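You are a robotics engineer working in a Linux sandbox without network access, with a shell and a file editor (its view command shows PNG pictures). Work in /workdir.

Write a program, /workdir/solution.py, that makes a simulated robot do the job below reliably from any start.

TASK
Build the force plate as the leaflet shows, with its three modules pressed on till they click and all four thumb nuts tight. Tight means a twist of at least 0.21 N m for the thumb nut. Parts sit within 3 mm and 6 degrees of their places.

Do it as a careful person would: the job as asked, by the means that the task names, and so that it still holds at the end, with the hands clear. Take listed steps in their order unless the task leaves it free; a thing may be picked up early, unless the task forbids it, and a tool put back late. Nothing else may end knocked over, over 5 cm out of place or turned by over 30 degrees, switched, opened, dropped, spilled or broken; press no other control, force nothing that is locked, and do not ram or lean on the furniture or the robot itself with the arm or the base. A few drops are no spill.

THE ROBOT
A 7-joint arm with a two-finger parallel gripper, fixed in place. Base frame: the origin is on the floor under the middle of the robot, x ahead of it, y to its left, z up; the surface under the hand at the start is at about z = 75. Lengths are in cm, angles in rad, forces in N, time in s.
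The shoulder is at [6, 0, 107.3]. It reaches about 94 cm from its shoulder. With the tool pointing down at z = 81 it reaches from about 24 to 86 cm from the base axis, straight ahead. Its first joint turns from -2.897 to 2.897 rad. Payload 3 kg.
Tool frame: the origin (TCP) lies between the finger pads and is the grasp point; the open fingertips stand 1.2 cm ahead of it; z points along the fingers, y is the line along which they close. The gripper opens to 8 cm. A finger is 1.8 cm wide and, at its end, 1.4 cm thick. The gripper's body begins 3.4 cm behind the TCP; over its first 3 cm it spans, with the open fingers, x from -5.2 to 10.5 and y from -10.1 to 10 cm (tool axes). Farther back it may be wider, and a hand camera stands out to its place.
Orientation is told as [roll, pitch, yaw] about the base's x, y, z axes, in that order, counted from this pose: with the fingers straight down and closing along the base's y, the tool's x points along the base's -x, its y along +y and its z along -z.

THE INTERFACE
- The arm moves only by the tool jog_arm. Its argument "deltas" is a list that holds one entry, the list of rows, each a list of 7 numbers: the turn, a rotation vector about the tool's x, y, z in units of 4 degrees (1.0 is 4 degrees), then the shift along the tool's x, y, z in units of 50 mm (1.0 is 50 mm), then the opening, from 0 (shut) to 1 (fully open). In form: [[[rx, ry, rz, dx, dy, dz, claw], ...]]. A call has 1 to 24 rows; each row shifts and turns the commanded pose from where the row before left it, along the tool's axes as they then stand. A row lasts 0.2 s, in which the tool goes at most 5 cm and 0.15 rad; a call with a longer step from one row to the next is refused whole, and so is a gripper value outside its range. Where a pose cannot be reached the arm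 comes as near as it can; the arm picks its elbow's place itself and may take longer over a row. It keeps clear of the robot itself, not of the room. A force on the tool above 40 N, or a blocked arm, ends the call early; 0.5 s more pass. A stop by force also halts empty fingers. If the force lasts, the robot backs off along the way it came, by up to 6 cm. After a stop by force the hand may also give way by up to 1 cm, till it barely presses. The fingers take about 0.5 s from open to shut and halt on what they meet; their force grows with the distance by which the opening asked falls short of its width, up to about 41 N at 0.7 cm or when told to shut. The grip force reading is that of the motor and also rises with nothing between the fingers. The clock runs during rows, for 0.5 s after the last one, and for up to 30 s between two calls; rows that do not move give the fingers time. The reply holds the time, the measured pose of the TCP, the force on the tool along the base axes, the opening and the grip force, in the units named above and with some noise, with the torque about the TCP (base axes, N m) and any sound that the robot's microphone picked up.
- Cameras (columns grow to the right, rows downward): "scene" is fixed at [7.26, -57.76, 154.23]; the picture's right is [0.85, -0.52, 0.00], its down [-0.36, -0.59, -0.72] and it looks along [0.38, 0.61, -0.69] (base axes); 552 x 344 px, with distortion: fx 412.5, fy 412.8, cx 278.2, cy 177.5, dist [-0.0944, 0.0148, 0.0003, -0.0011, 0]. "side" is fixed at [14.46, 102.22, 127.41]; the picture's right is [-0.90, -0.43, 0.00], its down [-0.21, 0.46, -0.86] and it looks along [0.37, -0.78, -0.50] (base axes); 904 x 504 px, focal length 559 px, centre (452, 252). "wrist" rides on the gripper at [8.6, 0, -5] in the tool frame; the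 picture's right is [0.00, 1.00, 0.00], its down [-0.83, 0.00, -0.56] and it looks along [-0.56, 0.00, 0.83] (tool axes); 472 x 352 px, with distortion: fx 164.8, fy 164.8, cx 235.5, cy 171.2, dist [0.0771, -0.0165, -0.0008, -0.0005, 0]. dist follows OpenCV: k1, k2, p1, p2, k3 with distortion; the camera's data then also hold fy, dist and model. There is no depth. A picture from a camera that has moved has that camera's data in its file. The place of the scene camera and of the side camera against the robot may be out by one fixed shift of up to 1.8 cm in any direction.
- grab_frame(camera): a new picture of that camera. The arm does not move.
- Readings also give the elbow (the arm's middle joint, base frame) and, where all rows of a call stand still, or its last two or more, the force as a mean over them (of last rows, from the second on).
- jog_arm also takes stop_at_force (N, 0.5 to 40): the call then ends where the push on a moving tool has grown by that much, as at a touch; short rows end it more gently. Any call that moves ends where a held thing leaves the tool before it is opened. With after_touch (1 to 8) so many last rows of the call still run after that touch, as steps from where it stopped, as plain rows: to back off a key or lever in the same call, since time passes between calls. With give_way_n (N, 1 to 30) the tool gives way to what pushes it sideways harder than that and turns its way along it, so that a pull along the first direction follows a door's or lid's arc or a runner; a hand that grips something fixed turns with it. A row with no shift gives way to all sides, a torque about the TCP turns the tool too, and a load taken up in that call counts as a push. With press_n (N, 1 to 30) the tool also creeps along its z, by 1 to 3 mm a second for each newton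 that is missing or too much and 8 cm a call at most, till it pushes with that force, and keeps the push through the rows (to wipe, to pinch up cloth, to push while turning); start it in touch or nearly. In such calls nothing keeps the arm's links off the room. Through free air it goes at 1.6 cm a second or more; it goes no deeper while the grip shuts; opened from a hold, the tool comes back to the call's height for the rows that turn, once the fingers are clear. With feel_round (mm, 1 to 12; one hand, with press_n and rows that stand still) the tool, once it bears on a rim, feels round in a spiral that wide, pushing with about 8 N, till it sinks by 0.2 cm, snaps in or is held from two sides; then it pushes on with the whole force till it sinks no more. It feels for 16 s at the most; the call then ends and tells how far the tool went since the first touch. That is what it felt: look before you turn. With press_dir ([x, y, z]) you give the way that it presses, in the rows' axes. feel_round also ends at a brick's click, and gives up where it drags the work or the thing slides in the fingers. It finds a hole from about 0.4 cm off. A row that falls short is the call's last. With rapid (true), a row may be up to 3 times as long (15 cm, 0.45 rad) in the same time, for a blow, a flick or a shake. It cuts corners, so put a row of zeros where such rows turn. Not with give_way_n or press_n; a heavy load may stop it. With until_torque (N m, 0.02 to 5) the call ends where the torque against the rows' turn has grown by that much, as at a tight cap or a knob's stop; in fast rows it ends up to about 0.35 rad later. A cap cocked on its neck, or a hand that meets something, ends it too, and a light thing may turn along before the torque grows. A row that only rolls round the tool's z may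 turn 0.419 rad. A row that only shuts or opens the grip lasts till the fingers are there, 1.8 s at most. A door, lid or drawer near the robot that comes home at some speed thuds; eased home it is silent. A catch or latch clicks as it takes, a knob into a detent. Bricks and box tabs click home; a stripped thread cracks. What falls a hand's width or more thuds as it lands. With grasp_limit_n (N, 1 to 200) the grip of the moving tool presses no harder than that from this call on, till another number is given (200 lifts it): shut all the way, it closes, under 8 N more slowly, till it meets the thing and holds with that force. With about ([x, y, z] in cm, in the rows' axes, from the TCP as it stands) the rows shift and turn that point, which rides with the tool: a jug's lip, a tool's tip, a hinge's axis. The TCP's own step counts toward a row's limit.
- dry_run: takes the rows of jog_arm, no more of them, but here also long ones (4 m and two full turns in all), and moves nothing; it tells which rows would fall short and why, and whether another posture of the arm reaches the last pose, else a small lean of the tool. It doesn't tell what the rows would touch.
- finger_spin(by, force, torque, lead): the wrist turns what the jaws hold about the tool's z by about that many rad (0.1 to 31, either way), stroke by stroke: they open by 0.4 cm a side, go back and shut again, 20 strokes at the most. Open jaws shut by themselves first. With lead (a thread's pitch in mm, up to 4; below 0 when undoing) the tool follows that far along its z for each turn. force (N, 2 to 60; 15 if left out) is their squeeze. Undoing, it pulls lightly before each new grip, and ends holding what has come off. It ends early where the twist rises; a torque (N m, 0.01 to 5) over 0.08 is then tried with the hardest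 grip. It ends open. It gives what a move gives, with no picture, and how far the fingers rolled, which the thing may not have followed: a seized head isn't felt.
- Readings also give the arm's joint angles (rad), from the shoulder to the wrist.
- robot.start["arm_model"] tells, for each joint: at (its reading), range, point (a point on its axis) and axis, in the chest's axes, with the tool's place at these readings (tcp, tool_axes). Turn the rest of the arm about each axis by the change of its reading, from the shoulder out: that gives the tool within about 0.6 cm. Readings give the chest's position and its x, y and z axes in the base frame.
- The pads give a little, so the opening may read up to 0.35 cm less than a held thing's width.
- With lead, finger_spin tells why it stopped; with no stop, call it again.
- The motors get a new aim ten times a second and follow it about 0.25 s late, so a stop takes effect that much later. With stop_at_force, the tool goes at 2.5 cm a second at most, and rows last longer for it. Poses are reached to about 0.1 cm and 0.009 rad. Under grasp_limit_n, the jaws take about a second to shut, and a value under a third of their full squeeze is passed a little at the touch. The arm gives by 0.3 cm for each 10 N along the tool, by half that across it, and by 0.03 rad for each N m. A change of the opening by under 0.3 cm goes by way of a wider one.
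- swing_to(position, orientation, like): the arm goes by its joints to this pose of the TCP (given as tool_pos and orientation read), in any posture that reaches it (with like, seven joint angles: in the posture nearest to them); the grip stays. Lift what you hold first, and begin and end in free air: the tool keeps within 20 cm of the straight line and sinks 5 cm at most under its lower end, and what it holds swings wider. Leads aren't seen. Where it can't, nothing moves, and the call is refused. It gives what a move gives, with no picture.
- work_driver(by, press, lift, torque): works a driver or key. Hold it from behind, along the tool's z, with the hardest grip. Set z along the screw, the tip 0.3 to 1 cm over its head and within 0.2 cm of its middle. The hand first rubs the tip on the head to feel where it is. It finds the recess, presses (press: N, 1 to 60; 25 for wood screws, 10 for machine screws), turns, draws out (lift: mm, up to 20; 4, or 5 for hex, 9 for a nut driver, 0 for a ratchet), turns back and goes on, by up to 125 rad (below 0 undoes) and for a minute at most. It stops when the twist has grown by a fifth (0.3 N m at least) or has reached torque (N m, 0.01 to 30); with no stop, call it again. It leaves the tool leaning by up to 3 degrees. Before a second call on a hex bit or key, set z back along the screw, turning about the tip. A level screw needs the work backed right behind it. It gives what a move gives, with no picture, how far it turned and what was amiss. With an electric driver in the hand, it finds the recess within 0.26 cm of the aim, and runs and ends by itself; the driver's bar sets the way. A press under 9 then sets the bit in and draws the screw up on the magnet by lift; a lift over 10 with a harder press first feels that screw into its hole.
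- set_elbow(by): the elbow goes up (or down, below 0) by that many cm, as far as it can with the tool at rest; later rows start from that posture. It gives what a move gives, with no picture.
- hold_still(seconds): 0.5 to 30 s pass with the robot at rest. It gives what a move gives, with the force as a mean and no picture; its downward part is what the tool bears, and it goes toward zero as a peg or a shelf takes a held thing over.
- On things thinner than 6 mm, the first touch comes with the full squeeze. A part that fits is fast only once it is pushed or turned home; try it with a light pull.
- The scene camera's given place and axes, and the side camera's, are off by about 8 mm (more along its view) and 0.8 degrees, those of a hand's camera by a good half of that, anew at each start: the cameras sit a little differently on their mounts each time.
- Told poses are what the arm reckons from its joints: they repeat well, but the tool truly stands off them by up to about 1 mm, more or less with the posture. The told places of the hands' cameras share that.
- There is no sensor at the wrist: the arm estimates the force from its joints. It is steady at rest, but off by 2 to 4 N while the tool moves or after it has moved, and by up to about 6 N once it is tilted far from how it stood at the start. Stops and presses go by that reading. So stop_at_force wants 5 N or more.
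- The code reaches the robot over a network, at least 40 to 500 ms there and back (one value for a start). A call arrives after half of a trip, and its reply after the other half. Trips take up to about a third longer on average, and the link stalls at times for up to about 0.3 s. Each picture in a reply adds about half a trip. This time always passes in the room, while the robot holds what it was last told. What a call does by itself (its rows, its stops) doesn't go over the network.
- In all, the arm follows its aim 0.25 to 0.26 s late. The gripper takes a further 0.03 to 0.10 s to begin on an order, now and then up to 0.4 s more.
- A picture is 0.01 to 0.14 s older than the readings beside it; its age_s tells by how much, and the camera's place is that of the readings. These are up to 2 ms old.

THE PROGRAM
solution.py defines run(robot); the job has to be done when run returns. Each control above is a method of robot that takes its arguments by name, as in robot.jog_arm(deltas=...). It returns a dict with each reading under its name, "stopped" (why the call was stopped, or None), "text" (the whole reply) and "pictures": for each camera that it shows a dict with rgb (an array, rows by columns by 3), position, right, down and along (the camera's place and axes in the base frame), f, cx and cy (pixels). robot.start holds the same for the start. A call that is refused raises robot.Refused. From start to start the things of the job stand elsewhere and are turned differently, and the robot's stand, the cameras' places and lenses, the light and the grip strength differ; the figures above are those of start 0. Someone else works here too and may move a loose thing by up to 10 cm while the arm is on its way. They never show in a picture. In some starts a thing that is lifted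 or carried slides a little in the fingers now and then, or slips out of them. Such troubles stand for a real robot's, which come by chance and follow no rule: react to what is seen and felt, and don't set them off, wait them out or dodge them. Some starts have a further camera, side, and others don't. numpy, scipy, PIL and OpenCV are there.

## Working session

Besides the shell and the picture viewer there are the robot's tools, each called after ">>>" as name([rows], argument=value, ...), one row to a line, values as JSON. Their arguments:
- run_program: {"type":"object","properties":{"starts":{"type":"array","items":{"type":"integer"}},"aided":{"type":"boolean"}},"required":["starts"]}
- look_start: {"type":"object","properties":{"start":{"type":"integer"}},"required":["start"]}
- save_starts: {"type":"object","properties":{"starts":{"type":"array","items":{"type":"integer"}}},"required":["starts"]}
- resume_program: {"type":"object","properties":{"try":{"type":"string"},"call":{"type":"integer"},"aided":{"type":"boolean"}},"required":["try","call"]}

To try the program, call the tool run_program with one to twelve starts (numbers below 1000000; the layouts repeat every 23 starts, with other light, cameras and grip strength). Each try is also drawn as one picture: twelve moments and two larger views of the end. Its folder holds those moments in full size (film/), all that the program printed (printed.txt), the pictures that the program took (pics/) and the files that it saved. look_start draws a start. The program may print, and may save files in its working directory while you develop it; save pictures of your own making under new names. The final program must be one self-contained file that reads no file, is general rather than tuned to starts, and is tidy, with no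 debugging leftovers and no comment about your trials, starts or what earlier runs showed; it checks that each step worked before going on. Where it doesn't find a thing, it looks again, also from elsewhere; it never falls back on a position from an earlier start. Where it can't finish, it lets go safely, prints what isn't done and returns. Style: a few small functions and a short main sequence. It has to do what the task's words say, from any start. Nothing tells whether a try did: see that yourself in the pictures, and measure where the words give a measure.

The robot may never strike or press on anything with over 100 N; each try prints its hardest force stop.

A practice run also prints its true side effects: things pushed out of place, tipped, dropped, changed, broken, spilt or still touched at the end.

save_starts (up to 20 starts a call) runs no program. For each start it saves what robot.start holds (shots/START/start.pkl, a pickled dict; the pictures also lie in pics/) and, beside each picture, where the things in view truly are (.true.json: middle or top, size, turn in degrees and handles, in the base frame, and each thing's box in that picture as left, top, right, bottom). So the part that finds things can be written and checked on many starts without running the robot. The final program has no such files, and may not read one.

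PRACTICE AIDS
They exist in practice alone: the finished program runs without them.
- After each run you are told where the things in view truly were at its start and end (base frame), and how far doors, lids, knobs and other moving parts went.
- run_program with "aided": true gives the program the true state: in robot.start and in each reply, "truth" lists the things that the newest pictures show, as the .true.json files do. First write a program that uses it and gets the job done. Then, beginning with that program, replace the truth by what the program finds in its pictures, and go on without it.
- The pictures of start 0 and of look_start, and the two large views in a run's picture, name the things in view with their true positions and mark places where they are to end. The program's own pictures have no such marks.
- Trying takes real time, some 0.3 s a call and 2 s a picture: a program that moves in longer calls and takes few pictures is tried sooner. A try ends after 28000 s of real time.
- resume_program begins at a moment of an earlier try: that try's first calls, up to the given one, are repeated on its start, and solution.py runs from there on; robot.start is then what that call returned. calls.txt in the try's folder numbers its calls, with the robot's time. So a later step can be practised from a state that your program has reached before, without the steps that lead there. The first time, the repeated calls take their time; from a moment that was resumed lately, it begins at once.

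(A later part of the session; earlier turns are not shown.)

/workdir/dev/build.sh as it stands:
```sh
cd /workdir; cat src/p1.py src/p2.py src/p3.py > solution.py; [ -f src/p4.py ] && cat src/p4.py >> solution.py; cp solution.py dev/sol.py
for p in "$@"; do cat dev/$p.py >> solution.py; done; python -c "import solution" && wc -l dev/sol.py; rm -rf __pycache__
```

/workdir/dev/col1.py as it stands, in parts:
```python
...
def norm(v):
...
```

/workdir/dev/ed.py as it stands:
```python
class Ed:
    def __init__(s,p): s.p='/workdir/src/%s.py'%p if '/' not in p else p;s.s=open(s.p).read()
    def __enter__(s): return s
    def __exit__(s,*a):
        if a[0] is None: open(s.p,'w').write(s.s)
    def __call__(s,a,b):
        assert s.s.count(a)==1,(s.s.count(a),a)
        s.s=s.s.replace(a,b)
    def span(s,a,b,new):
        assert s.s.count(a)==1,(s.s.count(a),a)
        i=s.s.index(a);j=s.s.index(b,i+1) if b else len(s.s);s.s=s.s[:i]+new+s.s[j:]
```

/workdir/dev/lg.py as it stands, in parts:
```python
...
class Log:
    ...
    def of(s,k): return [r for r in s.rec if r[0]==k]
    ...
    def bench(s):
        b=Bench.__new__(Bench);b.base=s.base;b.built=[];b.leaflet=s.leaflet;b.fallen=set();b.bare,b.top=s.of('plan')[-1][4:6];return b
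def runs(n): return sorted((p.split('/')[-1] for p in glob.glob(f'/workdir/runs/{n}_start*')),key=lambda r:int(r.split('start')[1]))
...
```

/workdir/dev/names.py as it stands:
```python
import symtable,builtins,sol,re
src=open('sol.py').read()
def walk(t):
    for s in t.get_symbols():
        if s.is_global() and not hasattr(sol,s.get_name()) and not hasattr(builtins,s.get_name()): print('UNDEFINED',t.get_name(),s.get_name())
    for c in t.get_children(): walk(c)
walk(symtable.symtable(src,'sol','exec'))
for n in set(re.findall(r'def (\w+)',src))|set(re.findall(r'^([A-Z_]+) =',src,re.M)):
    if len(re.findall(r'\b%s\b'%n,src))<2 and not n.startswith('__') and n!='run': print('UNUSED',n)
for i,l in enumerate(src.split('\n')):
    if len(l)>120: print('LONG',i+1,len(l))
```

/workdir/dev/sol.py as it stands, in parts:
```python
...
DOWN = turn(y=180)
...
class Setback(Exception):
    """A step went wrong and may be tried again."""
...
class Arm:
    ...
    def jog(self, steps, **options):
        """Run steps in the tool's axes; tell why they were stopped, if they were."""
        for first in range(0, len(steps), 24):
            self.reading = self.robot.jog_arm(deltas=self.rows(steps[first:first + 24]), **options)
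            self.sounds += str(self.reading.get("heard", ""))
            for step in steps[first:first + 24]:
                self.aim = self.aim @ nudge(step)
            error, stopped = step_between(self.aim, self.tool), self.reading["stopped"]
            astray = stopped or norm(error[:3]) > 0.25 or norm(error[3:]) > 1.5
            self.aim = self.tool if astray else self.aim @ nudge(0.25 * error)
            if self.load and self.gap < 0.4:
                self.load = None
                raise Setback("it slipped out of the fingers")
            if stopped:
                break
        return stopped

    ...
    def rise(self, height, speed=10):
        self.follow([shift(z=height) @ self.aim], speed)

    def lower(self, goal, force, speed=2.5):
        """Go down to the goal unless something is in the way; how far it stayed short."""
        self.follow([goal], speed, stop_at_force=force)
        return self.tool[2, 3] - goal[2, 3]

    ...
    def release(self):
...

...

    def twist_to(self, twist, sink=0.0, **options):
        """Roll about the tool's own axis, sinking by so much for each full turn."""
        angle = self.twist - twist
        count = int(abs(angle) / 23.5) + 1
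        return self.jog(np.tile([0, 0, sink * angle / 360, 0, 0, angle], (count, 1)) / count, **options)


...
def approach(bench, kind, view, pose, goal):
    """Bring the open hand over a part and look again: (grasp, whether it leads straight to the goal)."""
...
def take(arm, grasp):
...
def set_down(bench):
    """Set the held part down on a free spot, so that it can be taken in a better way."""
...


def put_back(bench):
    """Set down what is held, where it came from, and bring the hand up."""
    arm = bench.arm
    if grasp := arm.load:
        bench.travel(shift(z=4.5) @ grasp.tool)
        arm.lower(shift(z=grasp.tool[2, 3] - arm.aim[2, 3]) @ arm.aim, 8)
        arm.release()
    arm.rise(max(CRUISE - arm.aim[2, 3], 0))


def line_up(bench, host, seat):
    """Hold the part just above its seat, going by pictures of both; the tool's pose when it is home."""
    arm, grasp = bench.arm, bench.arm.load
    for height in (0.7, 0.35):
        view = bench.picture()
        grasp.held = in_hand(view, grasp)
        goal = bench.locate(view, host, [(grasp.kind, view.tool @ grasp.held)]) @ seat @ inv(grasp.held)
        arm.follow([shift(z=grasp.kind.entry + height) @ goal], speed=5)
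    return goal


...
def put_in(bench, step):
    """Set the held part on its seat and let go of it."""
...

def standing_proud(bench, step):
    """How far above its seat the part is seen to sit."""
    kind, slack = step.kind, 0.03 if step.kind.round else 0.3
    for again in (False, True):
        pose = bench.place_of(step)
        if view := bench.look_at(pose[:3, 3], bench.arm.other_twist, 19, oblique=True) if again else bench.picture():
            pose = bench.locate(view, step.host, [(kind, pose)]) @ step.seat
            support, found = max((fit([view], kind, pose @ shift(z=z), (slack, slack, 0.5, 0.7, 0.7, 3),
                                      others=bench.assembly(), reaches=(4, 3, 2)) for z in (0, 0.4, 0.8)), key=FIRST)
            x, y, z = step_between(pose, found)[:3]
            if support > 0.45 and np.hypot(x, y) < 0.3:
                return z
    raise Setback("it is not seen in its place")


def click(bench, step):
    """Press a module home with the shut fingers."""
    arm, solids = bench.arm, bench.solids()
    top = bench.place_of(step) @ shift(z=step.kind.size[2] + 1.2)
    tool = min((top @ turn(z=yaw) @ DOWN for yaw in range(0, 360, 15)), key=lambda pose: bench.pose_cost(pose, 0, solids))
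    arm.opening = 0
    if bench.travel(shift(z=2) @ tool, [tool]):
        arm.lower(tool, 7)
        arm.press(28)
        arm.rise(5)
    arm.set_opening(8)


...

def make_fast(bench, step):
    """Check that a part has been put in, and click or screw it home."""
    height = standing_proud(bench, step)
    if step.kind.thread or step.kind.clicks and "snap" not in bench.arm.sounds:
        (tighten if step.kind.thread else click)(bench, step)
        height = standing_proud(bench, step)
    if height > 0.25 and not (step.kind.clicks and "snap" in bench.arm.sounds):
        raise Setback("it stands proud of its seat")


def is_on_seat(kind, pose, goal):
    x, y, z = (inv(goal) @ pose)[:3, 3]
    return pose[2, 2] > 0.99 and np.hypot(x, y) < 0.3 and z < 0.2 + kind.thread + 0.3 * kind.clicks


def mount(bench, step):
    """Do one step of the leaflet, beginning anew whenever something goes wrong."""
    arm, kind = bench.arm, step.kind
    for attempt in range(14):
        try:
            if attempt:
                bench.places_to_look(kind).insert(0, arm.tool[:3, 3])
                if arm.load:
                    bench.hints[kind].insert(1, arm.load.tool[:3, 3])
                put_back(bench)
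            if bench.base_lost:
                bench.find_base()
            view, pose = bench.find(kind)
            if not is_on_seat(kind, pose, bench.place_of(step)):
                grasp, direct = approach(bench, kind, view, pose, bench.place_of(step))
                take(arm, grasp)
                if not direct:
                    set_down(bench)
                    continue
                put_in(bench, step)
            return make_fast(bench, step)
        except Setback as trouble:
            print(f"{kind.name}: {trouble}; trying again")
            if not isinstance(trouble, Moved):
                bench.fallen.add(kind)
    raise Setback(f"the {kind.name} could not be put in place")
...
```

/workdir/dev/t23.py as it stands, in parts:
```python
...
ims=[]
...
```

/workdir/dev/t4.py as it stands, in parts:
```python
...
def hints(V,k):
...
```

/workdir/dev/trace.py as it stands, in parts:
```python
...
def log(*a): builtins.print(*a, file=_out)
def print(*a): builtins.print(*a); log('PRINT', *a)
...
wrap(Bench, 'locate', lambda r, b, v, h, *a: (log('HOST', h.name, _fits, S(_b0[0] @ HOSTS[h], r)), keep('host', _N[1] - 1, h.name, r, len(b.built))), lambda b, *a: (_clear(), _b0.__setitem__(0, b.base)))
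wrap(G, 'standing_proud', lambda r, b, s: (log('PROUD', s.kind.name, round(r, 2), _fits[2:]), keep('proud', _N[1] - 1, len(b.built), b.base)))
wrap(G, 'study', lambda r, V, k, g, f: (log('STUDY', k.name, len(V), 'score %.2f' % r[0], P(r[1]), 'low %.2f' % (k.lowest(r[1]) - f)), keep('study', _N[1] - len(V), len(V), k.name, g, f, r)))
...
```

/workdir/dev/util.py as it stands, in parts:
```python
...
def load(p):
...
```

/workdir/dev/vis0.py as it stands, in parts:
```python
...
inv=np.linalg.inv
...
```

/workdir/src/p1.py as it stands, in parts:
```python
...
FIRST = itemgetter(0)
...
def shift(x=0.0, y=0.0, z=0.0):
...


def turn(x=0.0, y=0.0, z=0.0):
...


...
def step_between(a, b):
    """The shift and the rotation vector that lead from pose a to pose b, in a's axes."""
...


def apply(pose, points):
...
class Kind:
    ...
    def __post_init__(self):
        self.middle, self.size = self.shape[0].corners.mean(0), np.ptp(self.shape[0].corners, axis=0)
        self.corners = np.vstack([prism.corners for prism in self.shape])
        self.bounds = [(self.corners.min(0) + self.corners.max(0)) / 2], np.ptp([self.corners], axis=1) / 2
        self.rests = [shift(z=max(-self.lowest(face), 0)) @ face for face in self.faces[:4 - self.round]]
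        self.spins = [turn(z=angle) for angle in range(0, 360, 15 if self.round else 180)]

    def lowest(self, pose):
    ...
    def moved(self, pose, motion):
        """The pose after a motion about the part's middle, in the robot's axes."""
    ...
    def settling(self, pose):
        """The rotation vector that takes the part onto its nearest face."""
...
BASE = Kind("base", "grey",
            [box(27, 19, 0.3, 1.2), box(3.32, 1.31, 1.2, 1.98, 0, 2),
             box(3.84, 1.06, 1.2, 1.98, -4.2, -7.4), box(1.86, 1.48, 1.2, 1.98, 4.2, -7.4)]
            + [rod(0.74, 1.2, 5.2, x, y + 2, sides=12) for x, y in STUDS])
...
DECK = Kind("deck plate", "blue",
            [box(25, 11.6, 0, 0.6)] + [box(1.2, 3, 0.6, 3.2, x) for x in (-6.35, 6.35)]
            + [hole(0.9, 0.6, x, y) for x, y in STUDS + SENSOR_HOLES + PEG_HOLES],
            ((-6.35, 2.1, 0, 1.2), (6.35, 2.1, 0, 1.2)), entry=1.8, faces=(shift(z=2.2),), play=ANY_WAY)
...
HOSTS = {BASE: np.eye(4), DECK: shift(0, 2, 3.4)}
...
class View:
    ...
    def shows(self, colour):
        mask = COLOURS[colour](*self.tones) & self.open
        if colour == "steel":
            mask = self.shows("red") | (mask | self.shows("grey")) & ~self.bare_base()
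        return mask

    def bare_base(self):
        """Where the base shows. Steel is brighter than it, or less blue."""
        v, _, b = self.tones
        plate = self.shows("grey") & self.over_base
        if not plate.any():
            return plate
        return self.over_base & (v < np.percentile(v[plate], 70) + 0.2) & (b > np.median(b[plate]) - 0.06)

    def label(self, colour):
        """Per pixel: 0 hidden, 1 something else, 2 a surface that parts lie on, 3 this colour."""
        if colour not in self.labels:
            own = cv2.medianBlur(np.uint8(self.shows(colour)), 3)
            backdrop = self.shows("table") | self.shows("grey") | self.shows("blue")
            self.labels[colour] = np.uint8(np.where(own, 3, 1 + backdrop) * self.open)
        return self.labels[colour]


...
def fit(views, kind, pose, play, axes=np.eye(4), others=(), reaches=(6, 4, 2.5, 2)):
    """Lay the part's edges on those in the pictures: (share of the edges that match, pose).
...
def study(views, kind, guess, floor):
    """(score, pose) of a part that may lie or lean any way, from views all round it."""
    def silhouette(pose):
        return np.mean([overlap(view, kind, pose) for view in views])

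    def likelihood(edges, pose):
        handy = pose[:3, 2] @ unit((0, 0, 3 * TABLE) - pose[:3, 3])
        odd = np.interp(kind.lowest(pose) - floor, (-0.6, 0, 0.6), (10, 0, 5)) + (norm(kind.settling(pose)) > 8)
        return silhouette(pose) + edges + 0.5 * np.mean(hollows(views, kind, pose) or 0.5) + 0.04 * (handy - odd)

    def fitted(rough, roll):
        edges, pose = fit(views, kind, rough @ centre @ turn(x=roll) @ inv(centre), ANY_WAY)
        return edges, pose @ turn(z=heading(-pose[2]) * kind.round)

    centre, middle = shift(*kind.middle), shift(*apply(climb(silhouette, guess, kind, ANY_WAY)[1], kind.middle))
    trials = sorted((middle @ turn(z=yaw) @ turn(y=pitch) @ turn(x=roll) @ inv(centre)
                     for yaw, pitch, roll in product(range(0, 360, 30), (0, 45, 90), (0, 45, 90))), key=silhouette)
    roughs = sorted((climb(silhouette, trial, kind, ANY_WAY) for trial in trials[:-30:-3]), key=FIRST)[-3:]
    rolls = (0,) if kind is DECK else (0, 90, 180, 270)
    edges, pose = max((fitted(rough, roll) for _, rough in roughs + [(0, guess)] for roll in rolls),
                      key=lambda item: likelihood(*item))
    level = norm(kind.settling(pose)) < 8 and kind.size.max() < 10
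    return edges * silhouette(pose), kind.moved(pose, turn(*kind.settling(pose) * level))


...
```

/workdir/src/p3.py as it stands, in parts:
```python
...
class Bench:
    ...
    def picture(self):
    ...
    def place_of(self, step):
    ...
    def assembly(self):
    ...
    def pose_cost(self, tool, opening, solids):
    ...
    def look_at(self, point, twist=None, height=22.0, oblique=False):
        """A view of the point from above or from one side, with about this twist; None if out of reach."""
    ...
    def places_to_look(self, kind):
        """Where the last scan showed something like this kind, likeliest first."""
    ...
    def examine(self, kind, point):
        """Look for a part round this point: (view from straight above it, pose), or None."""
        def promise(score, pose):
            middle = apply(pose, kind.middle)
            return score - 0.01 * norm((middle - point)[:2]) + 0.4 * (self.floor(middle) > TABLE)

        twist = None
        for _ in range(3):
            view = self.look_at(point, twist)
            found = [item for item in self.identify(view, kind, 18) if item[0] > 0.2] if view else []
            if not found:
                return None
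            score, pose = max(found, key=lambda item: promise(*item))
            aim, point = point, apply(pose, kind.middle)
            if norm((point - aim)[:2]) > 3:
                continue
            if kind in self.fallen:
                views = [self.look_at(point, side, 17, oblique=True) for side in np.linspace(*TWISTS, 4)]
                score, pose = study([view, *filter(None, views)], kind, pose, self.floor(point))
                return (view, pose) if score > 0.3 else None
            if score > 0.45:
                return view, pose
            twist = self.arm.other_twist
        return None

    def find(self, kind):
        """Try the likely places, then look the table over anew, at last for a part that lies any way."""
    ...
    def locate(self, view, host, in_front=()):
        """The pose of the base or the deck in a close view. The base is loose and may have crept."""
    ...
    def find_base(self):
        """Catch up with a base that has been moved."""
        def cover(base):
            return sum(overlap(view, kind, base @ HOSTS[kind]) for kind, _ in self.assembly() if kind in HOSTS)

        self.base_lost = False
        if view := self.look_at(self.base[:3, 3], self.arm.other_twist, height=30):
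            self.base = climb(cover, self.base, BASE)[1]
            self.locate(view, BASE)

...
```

```bash
cd /workdir/dev && OMP_NUM_THREADS=1 python - <<'E'
from lg import *
for run in ['013_start24','014_start23','015_start23','016_start1','018_start13']:
    L=Log(run);print(run,len(L.pics),sum(bool(p[3]) for p in L.pics), str([p[3] for p in L.pics if p[3]][:1])[:600])
for run in runs('016')+runs('018'):
    L=Log(run);o=[]
    for h in L.of('host'):
        T=h[3]@inv(HOSTS[BASE if h[2]=='base' else DECK]);s=step_between(L.base,T)
        if h[4]<=6:o.append('%d:%.0f,%.0f,%.1f'%(h[4],s[0]*100,s[1]*100,s[5]))
    print(run,' '.join(o[:21]))
E
ls /workdir/runs/016_start1 | head; 
```

```text
013_start24 100 0 []
014_start23 26 0 []
015_start23 74 0 []
016_start1 120 0 []
018_start13 134 0 []
016_start1 0:-1,-5,0.2 0:-4,-3,0.2 0:-1,-2,0.1 1:7,-9,-0.0 1:1,-10,-0.0 1:8,-6,-0.0 2:0,0,0.2 2:1,-3,0.1 2:1,-1,0.2 3:-1,-3,0.0 3:-3,-2,0.0 3:-3,-1,0.1 4:-4,-2,-0.0 4:-7,-1,0.0 4:-6,-2,-0.0 5:-9,-7,0.3 5:-19,-5,0.7 5:0,-5,0.3 5:-13,-3,0.8 5:-3,-9,0.1 6:-4,5,0.0
016_start26 0:1,-4,0.0 0:-0,-5,-0.1 0:-1,-6,0.0 1:4,-4,-0.1 1:2,-6,-0.1 1:4,-8,-0.2 2:-1,-3,-0.1 2:1,0,0.0 2:-4,1,-0.0 3:-0,2,0.0 3:-3,2,-0.0 3:-2,4,0.0 4:-6,1,-0.4 4:-14,-0,-0.4 4:-8,5,-0.3 5:-4,-6,0.1 5:-2,-6,0.1 5:1,-6,0.1 6:-15,10,0.0 6:-17,12,0.3 6:-12,8,0.1
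016_start28 0:-10,-1,-0.0 0:-5,-4,-0.1 0:-7,-2,0.0 1:2,-4,-0.2 1:-1,-1,-0.0 1:3,-1,-0.0 2:-6,4,0.0 2:-6,-2,-0.3 2:-6,-0,-0.0 3:-1,-1,0.0 3:-2,-2,0.0 3:-0,-3,0.0 4:-5,5,-0.1 4:-6,5,-0.1 4:-10,5,-0.0 5:-10,-8,0.3 5:1,-4,0.1 5:1,-6,0.0 6:-7,8,0.5 6:-10,12,0.8 6:-8,5,0.4
016_start29 0:2,-5,-0.0 0:4,-4,0.1 0:5,-6,-0.0 1:7,-7,-0.1 1:7,-4,0.1 1:7,-5,0.0 2:1,-1,0.1 2:1,-3,0.1 2:1,-5,-0.0 3:1,-1,-0.0 3:0,0,-0.0 3:-2,-1,0.0 4:-1,-2,-0.0 4:-4,-2,0.0 4:-3,-1,0.1 5:-12,-6,0.8 5:-2,-1,-0.0 5:-5,-5,0.4 5:7,-20,0.4 5:-3,-8,0.0 5:-3,-8,0.0
016_start30 0:3,-3,-0.0 0:6,-1,-0.0 0:-5,-1,-0.0 1:6,-4,-0.1 1:9,-2,-0.0 1:9,-1,-0.1 1:10,-2,0.0 1:8,-2,-0.0 1:2,-10,-0.5 1:6,0,-0.1 1:8,-1,-0.0 1:8,-1,-0.1 1:7,-4,-0.1 1:10,-2,-0.0 1:9,-3,-0.1 1:9,-8,-0.1 1:10,-5,-0.1 1:9,-2,-0.0 1:8,-2,-0.1 1:7,-2,-0.1 1:7,-4,-0.1
016_start31 0:-1,2,0.0 0:2,-2,0.0 0:-0,-1,0.1 1:1,-4,-0.1 1:3,1,-0.0 1:2,1,-0.1 2:-7,-3,0.1 2:-5,-2,0.1 2:-6,-1,0.0 3:-3,4,-0.0 3:-1,4,0.0 3:-4,6,0.0 4:-5,-0,0.0 4:-3,3,-0.0 4:-6,-0,0.0 5:-5,-4,0.1 5:-2,-4,0.0 5:-3,-6,0.1 6:-5,-16,-0.4 6:-10,-9,-0.7 6:-8,-4,-0.4
016_start32 0:-1,-7,0.0 0:-1,-10,0.0 0:1,-7,0.0 0:1,-10,0.0 0:-0,-8,0.0 0:-1,-11,0.0 0:1,-10,0.0 0:-3,-8,0.0 0:-1,-8,-0.0 0:-1,-11,0.0 0:1,-9,0.0 0:-2,-10,-0.0 0:1,-8,0.0 0:2,-10,0.0 0:-0,-9,0.0 0:-2,-10,-0.0 0:-0,-9,0.0 0:-2,-9,0.0 0:1,-9,0.0 0:0,-9,0.0 0:-1,-8,0.0
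016_start35 0:6,-7,-0.1 0:5,-9,-0.1 0:1,-5,0.0 1:8,-0,0.2 1:7,-6,0.2 1:9,-2,0.1 2:10,-7,0.1 2:2,-8,-0.0 2:2,-4,0.0 3:4,2,-0.0 3:6,3,0.0 3:5,3,-0.0 4:-1,-3,-0.0 4:-1,-3,-0.0 4:-1,-3,0.0
016_start37 0:2,5,-0.0 0:-0,-2,0.0 0:1,-4,0.1 1:3,-1,0.0 1:5,2,0.0 1:2,0,0.0 2:-3,3,0.0 2:3,-0,0.1 2:3,-3,0.1 3:1,3,0.1 3:-7,5,-0.3 3:5,-1,0.1 4:-2,3,-0.1 4:-3,0,-0.1 4:-2,-2,-0.0 5:1,-2,-0.4 5:-0,-5,0.3 5:3,-5,0.2 5:3,1,0.0 5:1,1,0.1 5:-3,-2,-0.1
016_start39 0:-3,-6,-0.0 0:-5,-7,0.0 0:-4,-5,-0.0 1:-5,-1,-0.0 1:-3,-1,-0.0 1:-3,-2,-0.0 2:-1,-1,0.2 2:-4,-8,-0.2 2:0,-4,0.1 3:-6,5,-0.1 3:-4,6,-0.2 3:-8,6,0.0 4:-5,-9,0.2 4:-5,-12,0.2 4:-7,-12,0.3 5:23,-39,0.1 5:3,-18,-0.2 5:-4,11,0.6 6:3,-4,-0.3 6:-2,-1,-0.2 6:4,-13,-0.4
016_start40 0:-7,2,0.1 0:-10,-0,0.2 0:-6,2,0.1 1:-1,-1,-0.1 1:0,-1,0.0 1:1,-0,0.0 2:-5,2,0.0 2:-10,-2,-0.2 2:-1,4,0.1 3:-3,4,-0.0 3:-7,5,0.0 3:-8,4,0.0 4:3,-4,-0.1 4:2,-1,-0.1 4:6,-4,0.0 5:-9,-6,0.1 5:-8,-5,0.1 5:-2,-2,0.1 6:-15,12,-0.0 6:-16,15,0.0 6:-15,10,-0.1
016_start46 0:3,-1,0.2 0:2,-6,0.2 0:3,2,0.1 1:13,-3,0.1 1:4,-5,-0.2 1:4,-6,-0.2 2:7,-3,-0.1 2:2,-1,0.2 2:2,4,0.3 3:5,-5,0.2 3:-2,-4,0.1 3:-1,-4,0.1
018_start13 0:-4,-1,-0.0 0:-2,-0,-0.1 0:-1,-3,-0.0 1:1,2,0.1 1:3,3,0.0 1:3,4,-0.1 2:2,-1,-0.1 2:2,-1,-0.1 2:5,2,-0.1 3:-5,2,0.0 3:-8,1,0.0 3:-9,3,0.0 4:-5,-4,-0.0 4:-2,-2,-0.1 4:4,-19,-0.7
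018_start15 0:-2,-4,-0.1 0:7,-5,-0.2 0:-3,-3,-0.0 1:9,-9,-0.1 1:8,-9,-0.3 1:11,-9,-0.2 2:0,-18,-0.5 2:10,-7,0.0 2:9,-2,0.3 3:-1,-0,0.1 3:-1,-0,0.1 3:-2,0,0.2 4:-3,-3,0.1 4:-6,-6,0.1 4:-7,-5,0.1 5:-4,-5,0.7 5:-3,3,0.1 5:5,-15,-0.4 6:-9,6,0.2 6:-6,6,0.2 6:-5,1,0.2
018_start41 0:-2,-0,0.0 0:-3,-3,0.0 0:1,2,0.0 1:2,1,0.1 1:3,2,0.1 1:0,0,0.0 2:3,-7,-0.2 2:-2,-6,-0.2 2:1,-5,-0.1 3:3,-2,-0.0 3:2,-3,0.0 3:-1,0,-0.0 4:3,-4,-0.1 4:-1,-1,-0.1 4:5,3,-0.1 5:-1,-0,-0.1 5:-11,11,-0.7 5:-1,1,-0.1 5:1,4,0.0 5:2,-1,-0.2 5:8,31,0.0
calls.txt
film
film.png
log.pkl
out.txt
pics
printed.txt
solution.py
```

```bash
cd /workdir/dev && python - <<'E'
from ed import Ed
with Ed('p1') as e:
    e('''            mask = self.shows("red") | (mask | self.shows("grey")) & ~self.bare_base()
        return mask

    def bare_base(self):''','''            mask = self.shows("red") | (mask | self.shows("grey")) & ~self.bare_base
        return mask

    @cached_property
    def bare_base(self):''')
    e('''        v, _, b = self.tones
        plate = self.shows("grey") & self.over_base
        if not plate.any():
            return plate
        return self.over_base & (v < np.percentile(v[plate], 70) + 0.2) & (b > np.median(b[plate]) - 0.06)
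''','''        plate = self.shows("grey") & self.over_base
        if not plate.any():
            return plate
        v, r, b = (tone - np.median(tone[plate]) for tone in self.tones)
        return self.over_base & (v > -0.5) & (v < 0.23) & (abs(r) < 0.1) & (b > np.minimum(0.15 * v, 0) - 0.06)
''')
    e('''self.shows("grey") | self.shows("blue")
''','''self.shows("grey") | self.shows("blue") | self.bare_base
''')
    e('''    return edges * silhouette(pose), kind.moved(pose, turn(*kind.settling(pose) * level))''',
      '''    possible = kind.lowest(pose) > floor - 1.4
    return edges * silhouette(pose) * possible, kind.moved(pose, turn(*kind.settling(pose) * level))''')
with Ed('p2') as e:
    e('''            if self.load and self.gap < 0.4:''','''            if self.load and (self.gap < self.load.width - 0.55 or "left the tool" in str(stopped)):''')
    e('''    def twist_to(self, twist, sink=0.0, **options):''','''    def twist_to(self, twist, sink=0.0, stride=23.5, **options):''')
    e("int(abs(angle) / 23.5) + 1","int(abs(angle) / stride) + 1")
with Ed('p3') as e:
    e("return (view, pose) if score > 0.3 else None","return (view, pose) if score > 0.2 else None")
    e('''        """Catch up with a base that has been moved."""''','''        """Look at the whole base, which may have been moved."""''')
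    e("self.arm.other_twist, height=30)","self.arm.other_twist, height=24)")
with Ed('p4') as e:
    e('''        arm.lower(shift(z=grasp.tool[2, 3] - arm.aim[2, 3]) @ arm.aim, 8)
        arm.release()
    arm.rise(''','''        arm.lower(shift(z=grasp.tool[2, 3] - arm.aim[2, 3]) @ arm.aim, 8)
    arm.release()
    arm.rise(''')
    e('''        goal = bench.locate(view, host, [(grasp.kind, view.tool @ grasp.held)]) @ seat @ inv(grasp.held)
''','''        hidden = grasp.kind is DECK
        place = bench.base if hidden else bench.locate(view, host, [(grasp.kind, view.tool @ grasp.held)])
        goal = place @ seat @ inv(grasp.held)
''')
    e.span('def standing_proud','def click','''def standing_proud(bench, step, nearby=False):
    """How far above its seat the part is seen to sit, at its highest corner; infinite if it is not there."""
    kind, slack = step.kind, 0.03 if step.kind.round else 0.3
    for stay in (nearby and kind is not DECK, False):
        pose = bench.place_of(step)
        if view := bench.picture() if stay else bench.look_at(pose[:3, 3], bench.arm.other_twist, 19, oblique=True):
            pose = bench.locate(view, step.host, [(kind, pose)]) @ step.seat
            support, found = max((fit([view], kind, pose @ shift(z=z), (slack, slack, 0.5, 0.7, 0.7, 3),
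                                      others=bench.assembly(), reaches=(4, 3, 2)) for z in (0, 0.4, 0.8)), key=FIRST)
            errors = apply(inv(pose) @ found, kind.corners) - kind.corners
            if support > 0.45 and norm(errors.mean(0)[:2]) < 0.3:
                return errors[:, 2].max() if kind is DECK else errors[:, 2].mean()
    return np.inf


''')
    e('''    tool = min((top @ turn(z=yaw) @ DOWN for yaw in range(0, 360, 15)), key=lambda pose: bench.pose_cost(pose, 0, solids))
''','''    tools = [top @ turn(z=yaw) @ DOWN for yaw in range(0, 360, 15)]
    tool = min(tools, key=lambda pose: bench.pose_cost(pose, 0, solids))
''')
    e.span('def make_fast','def run','''def make_fast(bench, step):
    """Check that a part has been put in, and click or screw it home."""
    kind = step.kind
    height = standing_proud(bench, step, nearby=True)
    if height < np.inf and (kind.thread or kind.clicks and "snap" not in bench.arm.sounds):
        (tighten if kind.thread else click)(bench, step)
        height = standing_proud(bench, step, nearby=True)
    if height > (0.6 if kind.clicks and "snap" in bench.arm.sounds else 0.4 if kind is DECK else 0.25):
        raise Setback("it stands proud of its seat" if height < np.inf else "it is not seen in its place")


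def is_on_seat(kind, pose, goal):
    x, y, z = (inv(goal) @ pose)[:3, 3]
    return pose[2, 2] > 0.99 and np.hypot(x, y) < 0.3 and z < kind.perch


def mount(bench, step):
    """Do one step of the leaflet, beginning anew whenever something goes wrong."""
    arm, kind = bench.arm, step.kind
    for attempt in range(14):
        try:
            over_seat = attempt and norm((arm.tool - bench.place_of(step))[:2, 3]) < 3 and not arm.load
            if attempt:
                bench.places_to_look(kind).insert(0, arm.tool[:3, 3])
                if arm.load:
                    bench.hints[kind].insert(1, arm.load.tool[:3, 3])
                put_back(bench)
            if bench.base_lost or kind is DECK:
                bench.find_base()
            if over_seat and standing_proud(bench, step) < kind.perch:
                bench.hints[kind].pop(0)
                return make_fast(bench, step)
            view, pose = bench.find(kind)
            if not is_on_seat(kind, pose, bench.place_of(step)):
                grasp, direct = approach(bench, kind, view, pose, bench.place_of(step))
                take(arm, grasp)
                if not direct:
                    set_down(bench)
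                    continue
                put_in(bench, step)
            return make_fast(bench, step)
        except Setback as trouble:
            print(f"{kind.name}: {trouble}; trying again")
            if not isinstance(trouble, Moved):
                bench.fallen.add(kind)
    raise Setback(f"the {kind.name} could not be put in place")


''')
with Ed('p1') as e:
    e('''        self.spins = [''','''        self.perch = 0.2 + self.thread + 0.3 * self.clicks      # its greatest height when set on its seat
        self.spins = [''')
with Ed('/workdir/dev/trace.py') as e:
    e("lambda r, b, s: (log('PROUD'","lambda r, b, s, **k: (log('PROUD'")
E
bash build.sh trace; python names.py
```

```text
1449 dev/sol.py
UNDEFINED top x
UNDEFINED top y
```

```bash
cd /workdir/dev && grep -n "perch\|bare_base\|stride=23.5" ../src/*.py | cut -c1-140 && bash build.sh trace && rm -f /tmp/a.png && OMP_NUM_THREADS=1 python t23.py >/dev/null; cat t9.py; (time OMP_NUM_THREADS=1 python t9.py load) 2>&1 | tail -40
```

```text
../src/p1.py:169:        self.perch = 0.2 + self.thread + 0.3 * self.clicks      # its greatest height when set on its seat
../src/p1.py:330:            mask = self.shows("red") | (mask | self.shows("grey")) & ~self.bare_base
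../src/p1.py:334:    def bare_base(self):
../src/p1.py:346:            backdrop = self.shows("table") | self.shows("grey") | self.shows("blue") | self.bare_base
../src/p2.py:247:    def twist_to(self, twist, sink=0.0, stride=23.5, **options):
../src/p4.py:203:    return pose[2, 2] > 0.99 and np.hypot(x, y) < 0.3 and z < kind.perch
../src/p4.py:219:            if over_seat and standing_proud(bench, step) < kind.perch:
1449 dev/sol.py
from lg import *
from multiprocessing import Pool
def one(run):
    L=Log(run);b=L.bench()
    truth=[(r[2],apply(r[3],KINDS[r[2]].middle)) for r in L.of('plan')];out=[]
    for i,p in enumerate(L.pics):
        if p[4]=='' : continue
        if p[4]=='scan' and i>45: continue
        v=L.view(i)
        for n,k in KINDS.items():
            if len(sys.argv)>1 and n.split()[0] not in sys.argv[1:]: continue
            for s,T in b.identify(v,k,18 if p[4]=='scan' else 9):
                m=apply(T,k.middle);near=[t for t,q in truth if norm((q-m)[:2])<1.5]
                out.append((run,i,n,s,T,n in near,near))
    return out
if __name__=='__main__':
    R=sum(Pool(2).map(one,runs('013')),[]);pickle.dump(R,open('/tmp/R.pkl','wb'))
    for n in KINDS:
        t=[r[3] for r in R if r[2]==n and r[5]];f=sorted([round(float(r[3]),2) for r in R if r[2]==n and not r[5]],reverse=True)
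        if t: print(n,len(t),np.percentile(t,[0,5,15,50]).round(2),'false',len(f),f[:10])
load ring 249 [0.03 0.6  0.74 0.8 ] false 318 [0.87, 0.86, 0.84, 0.84, 0.83, 0.83, 0.82, 0.82, 0.82, 0.82]

real	0m43.138s
user	1m12.791s
sys	0m2.036s
```

```bash
cd /workdir/dev && cat > skip.py <<'E'

_mount = mount; _fails = []
def mount(bench, step):
    try: _mount(bench, step)
    except Exception as e:
        print('FAILED', len(bench.built), step.kind.name, e if isinstance(e, (Setback, Missing)) else traceback.format_exc()[-500:])
        _fails.append(step)
        if step.kind is DECK or len(_fails) > 3: raise Setback('too many failures')
        with suppress(Setback): put_back(bench)
E
bash build.sh trace skip
```

```text
1449 dev/sol.py
```

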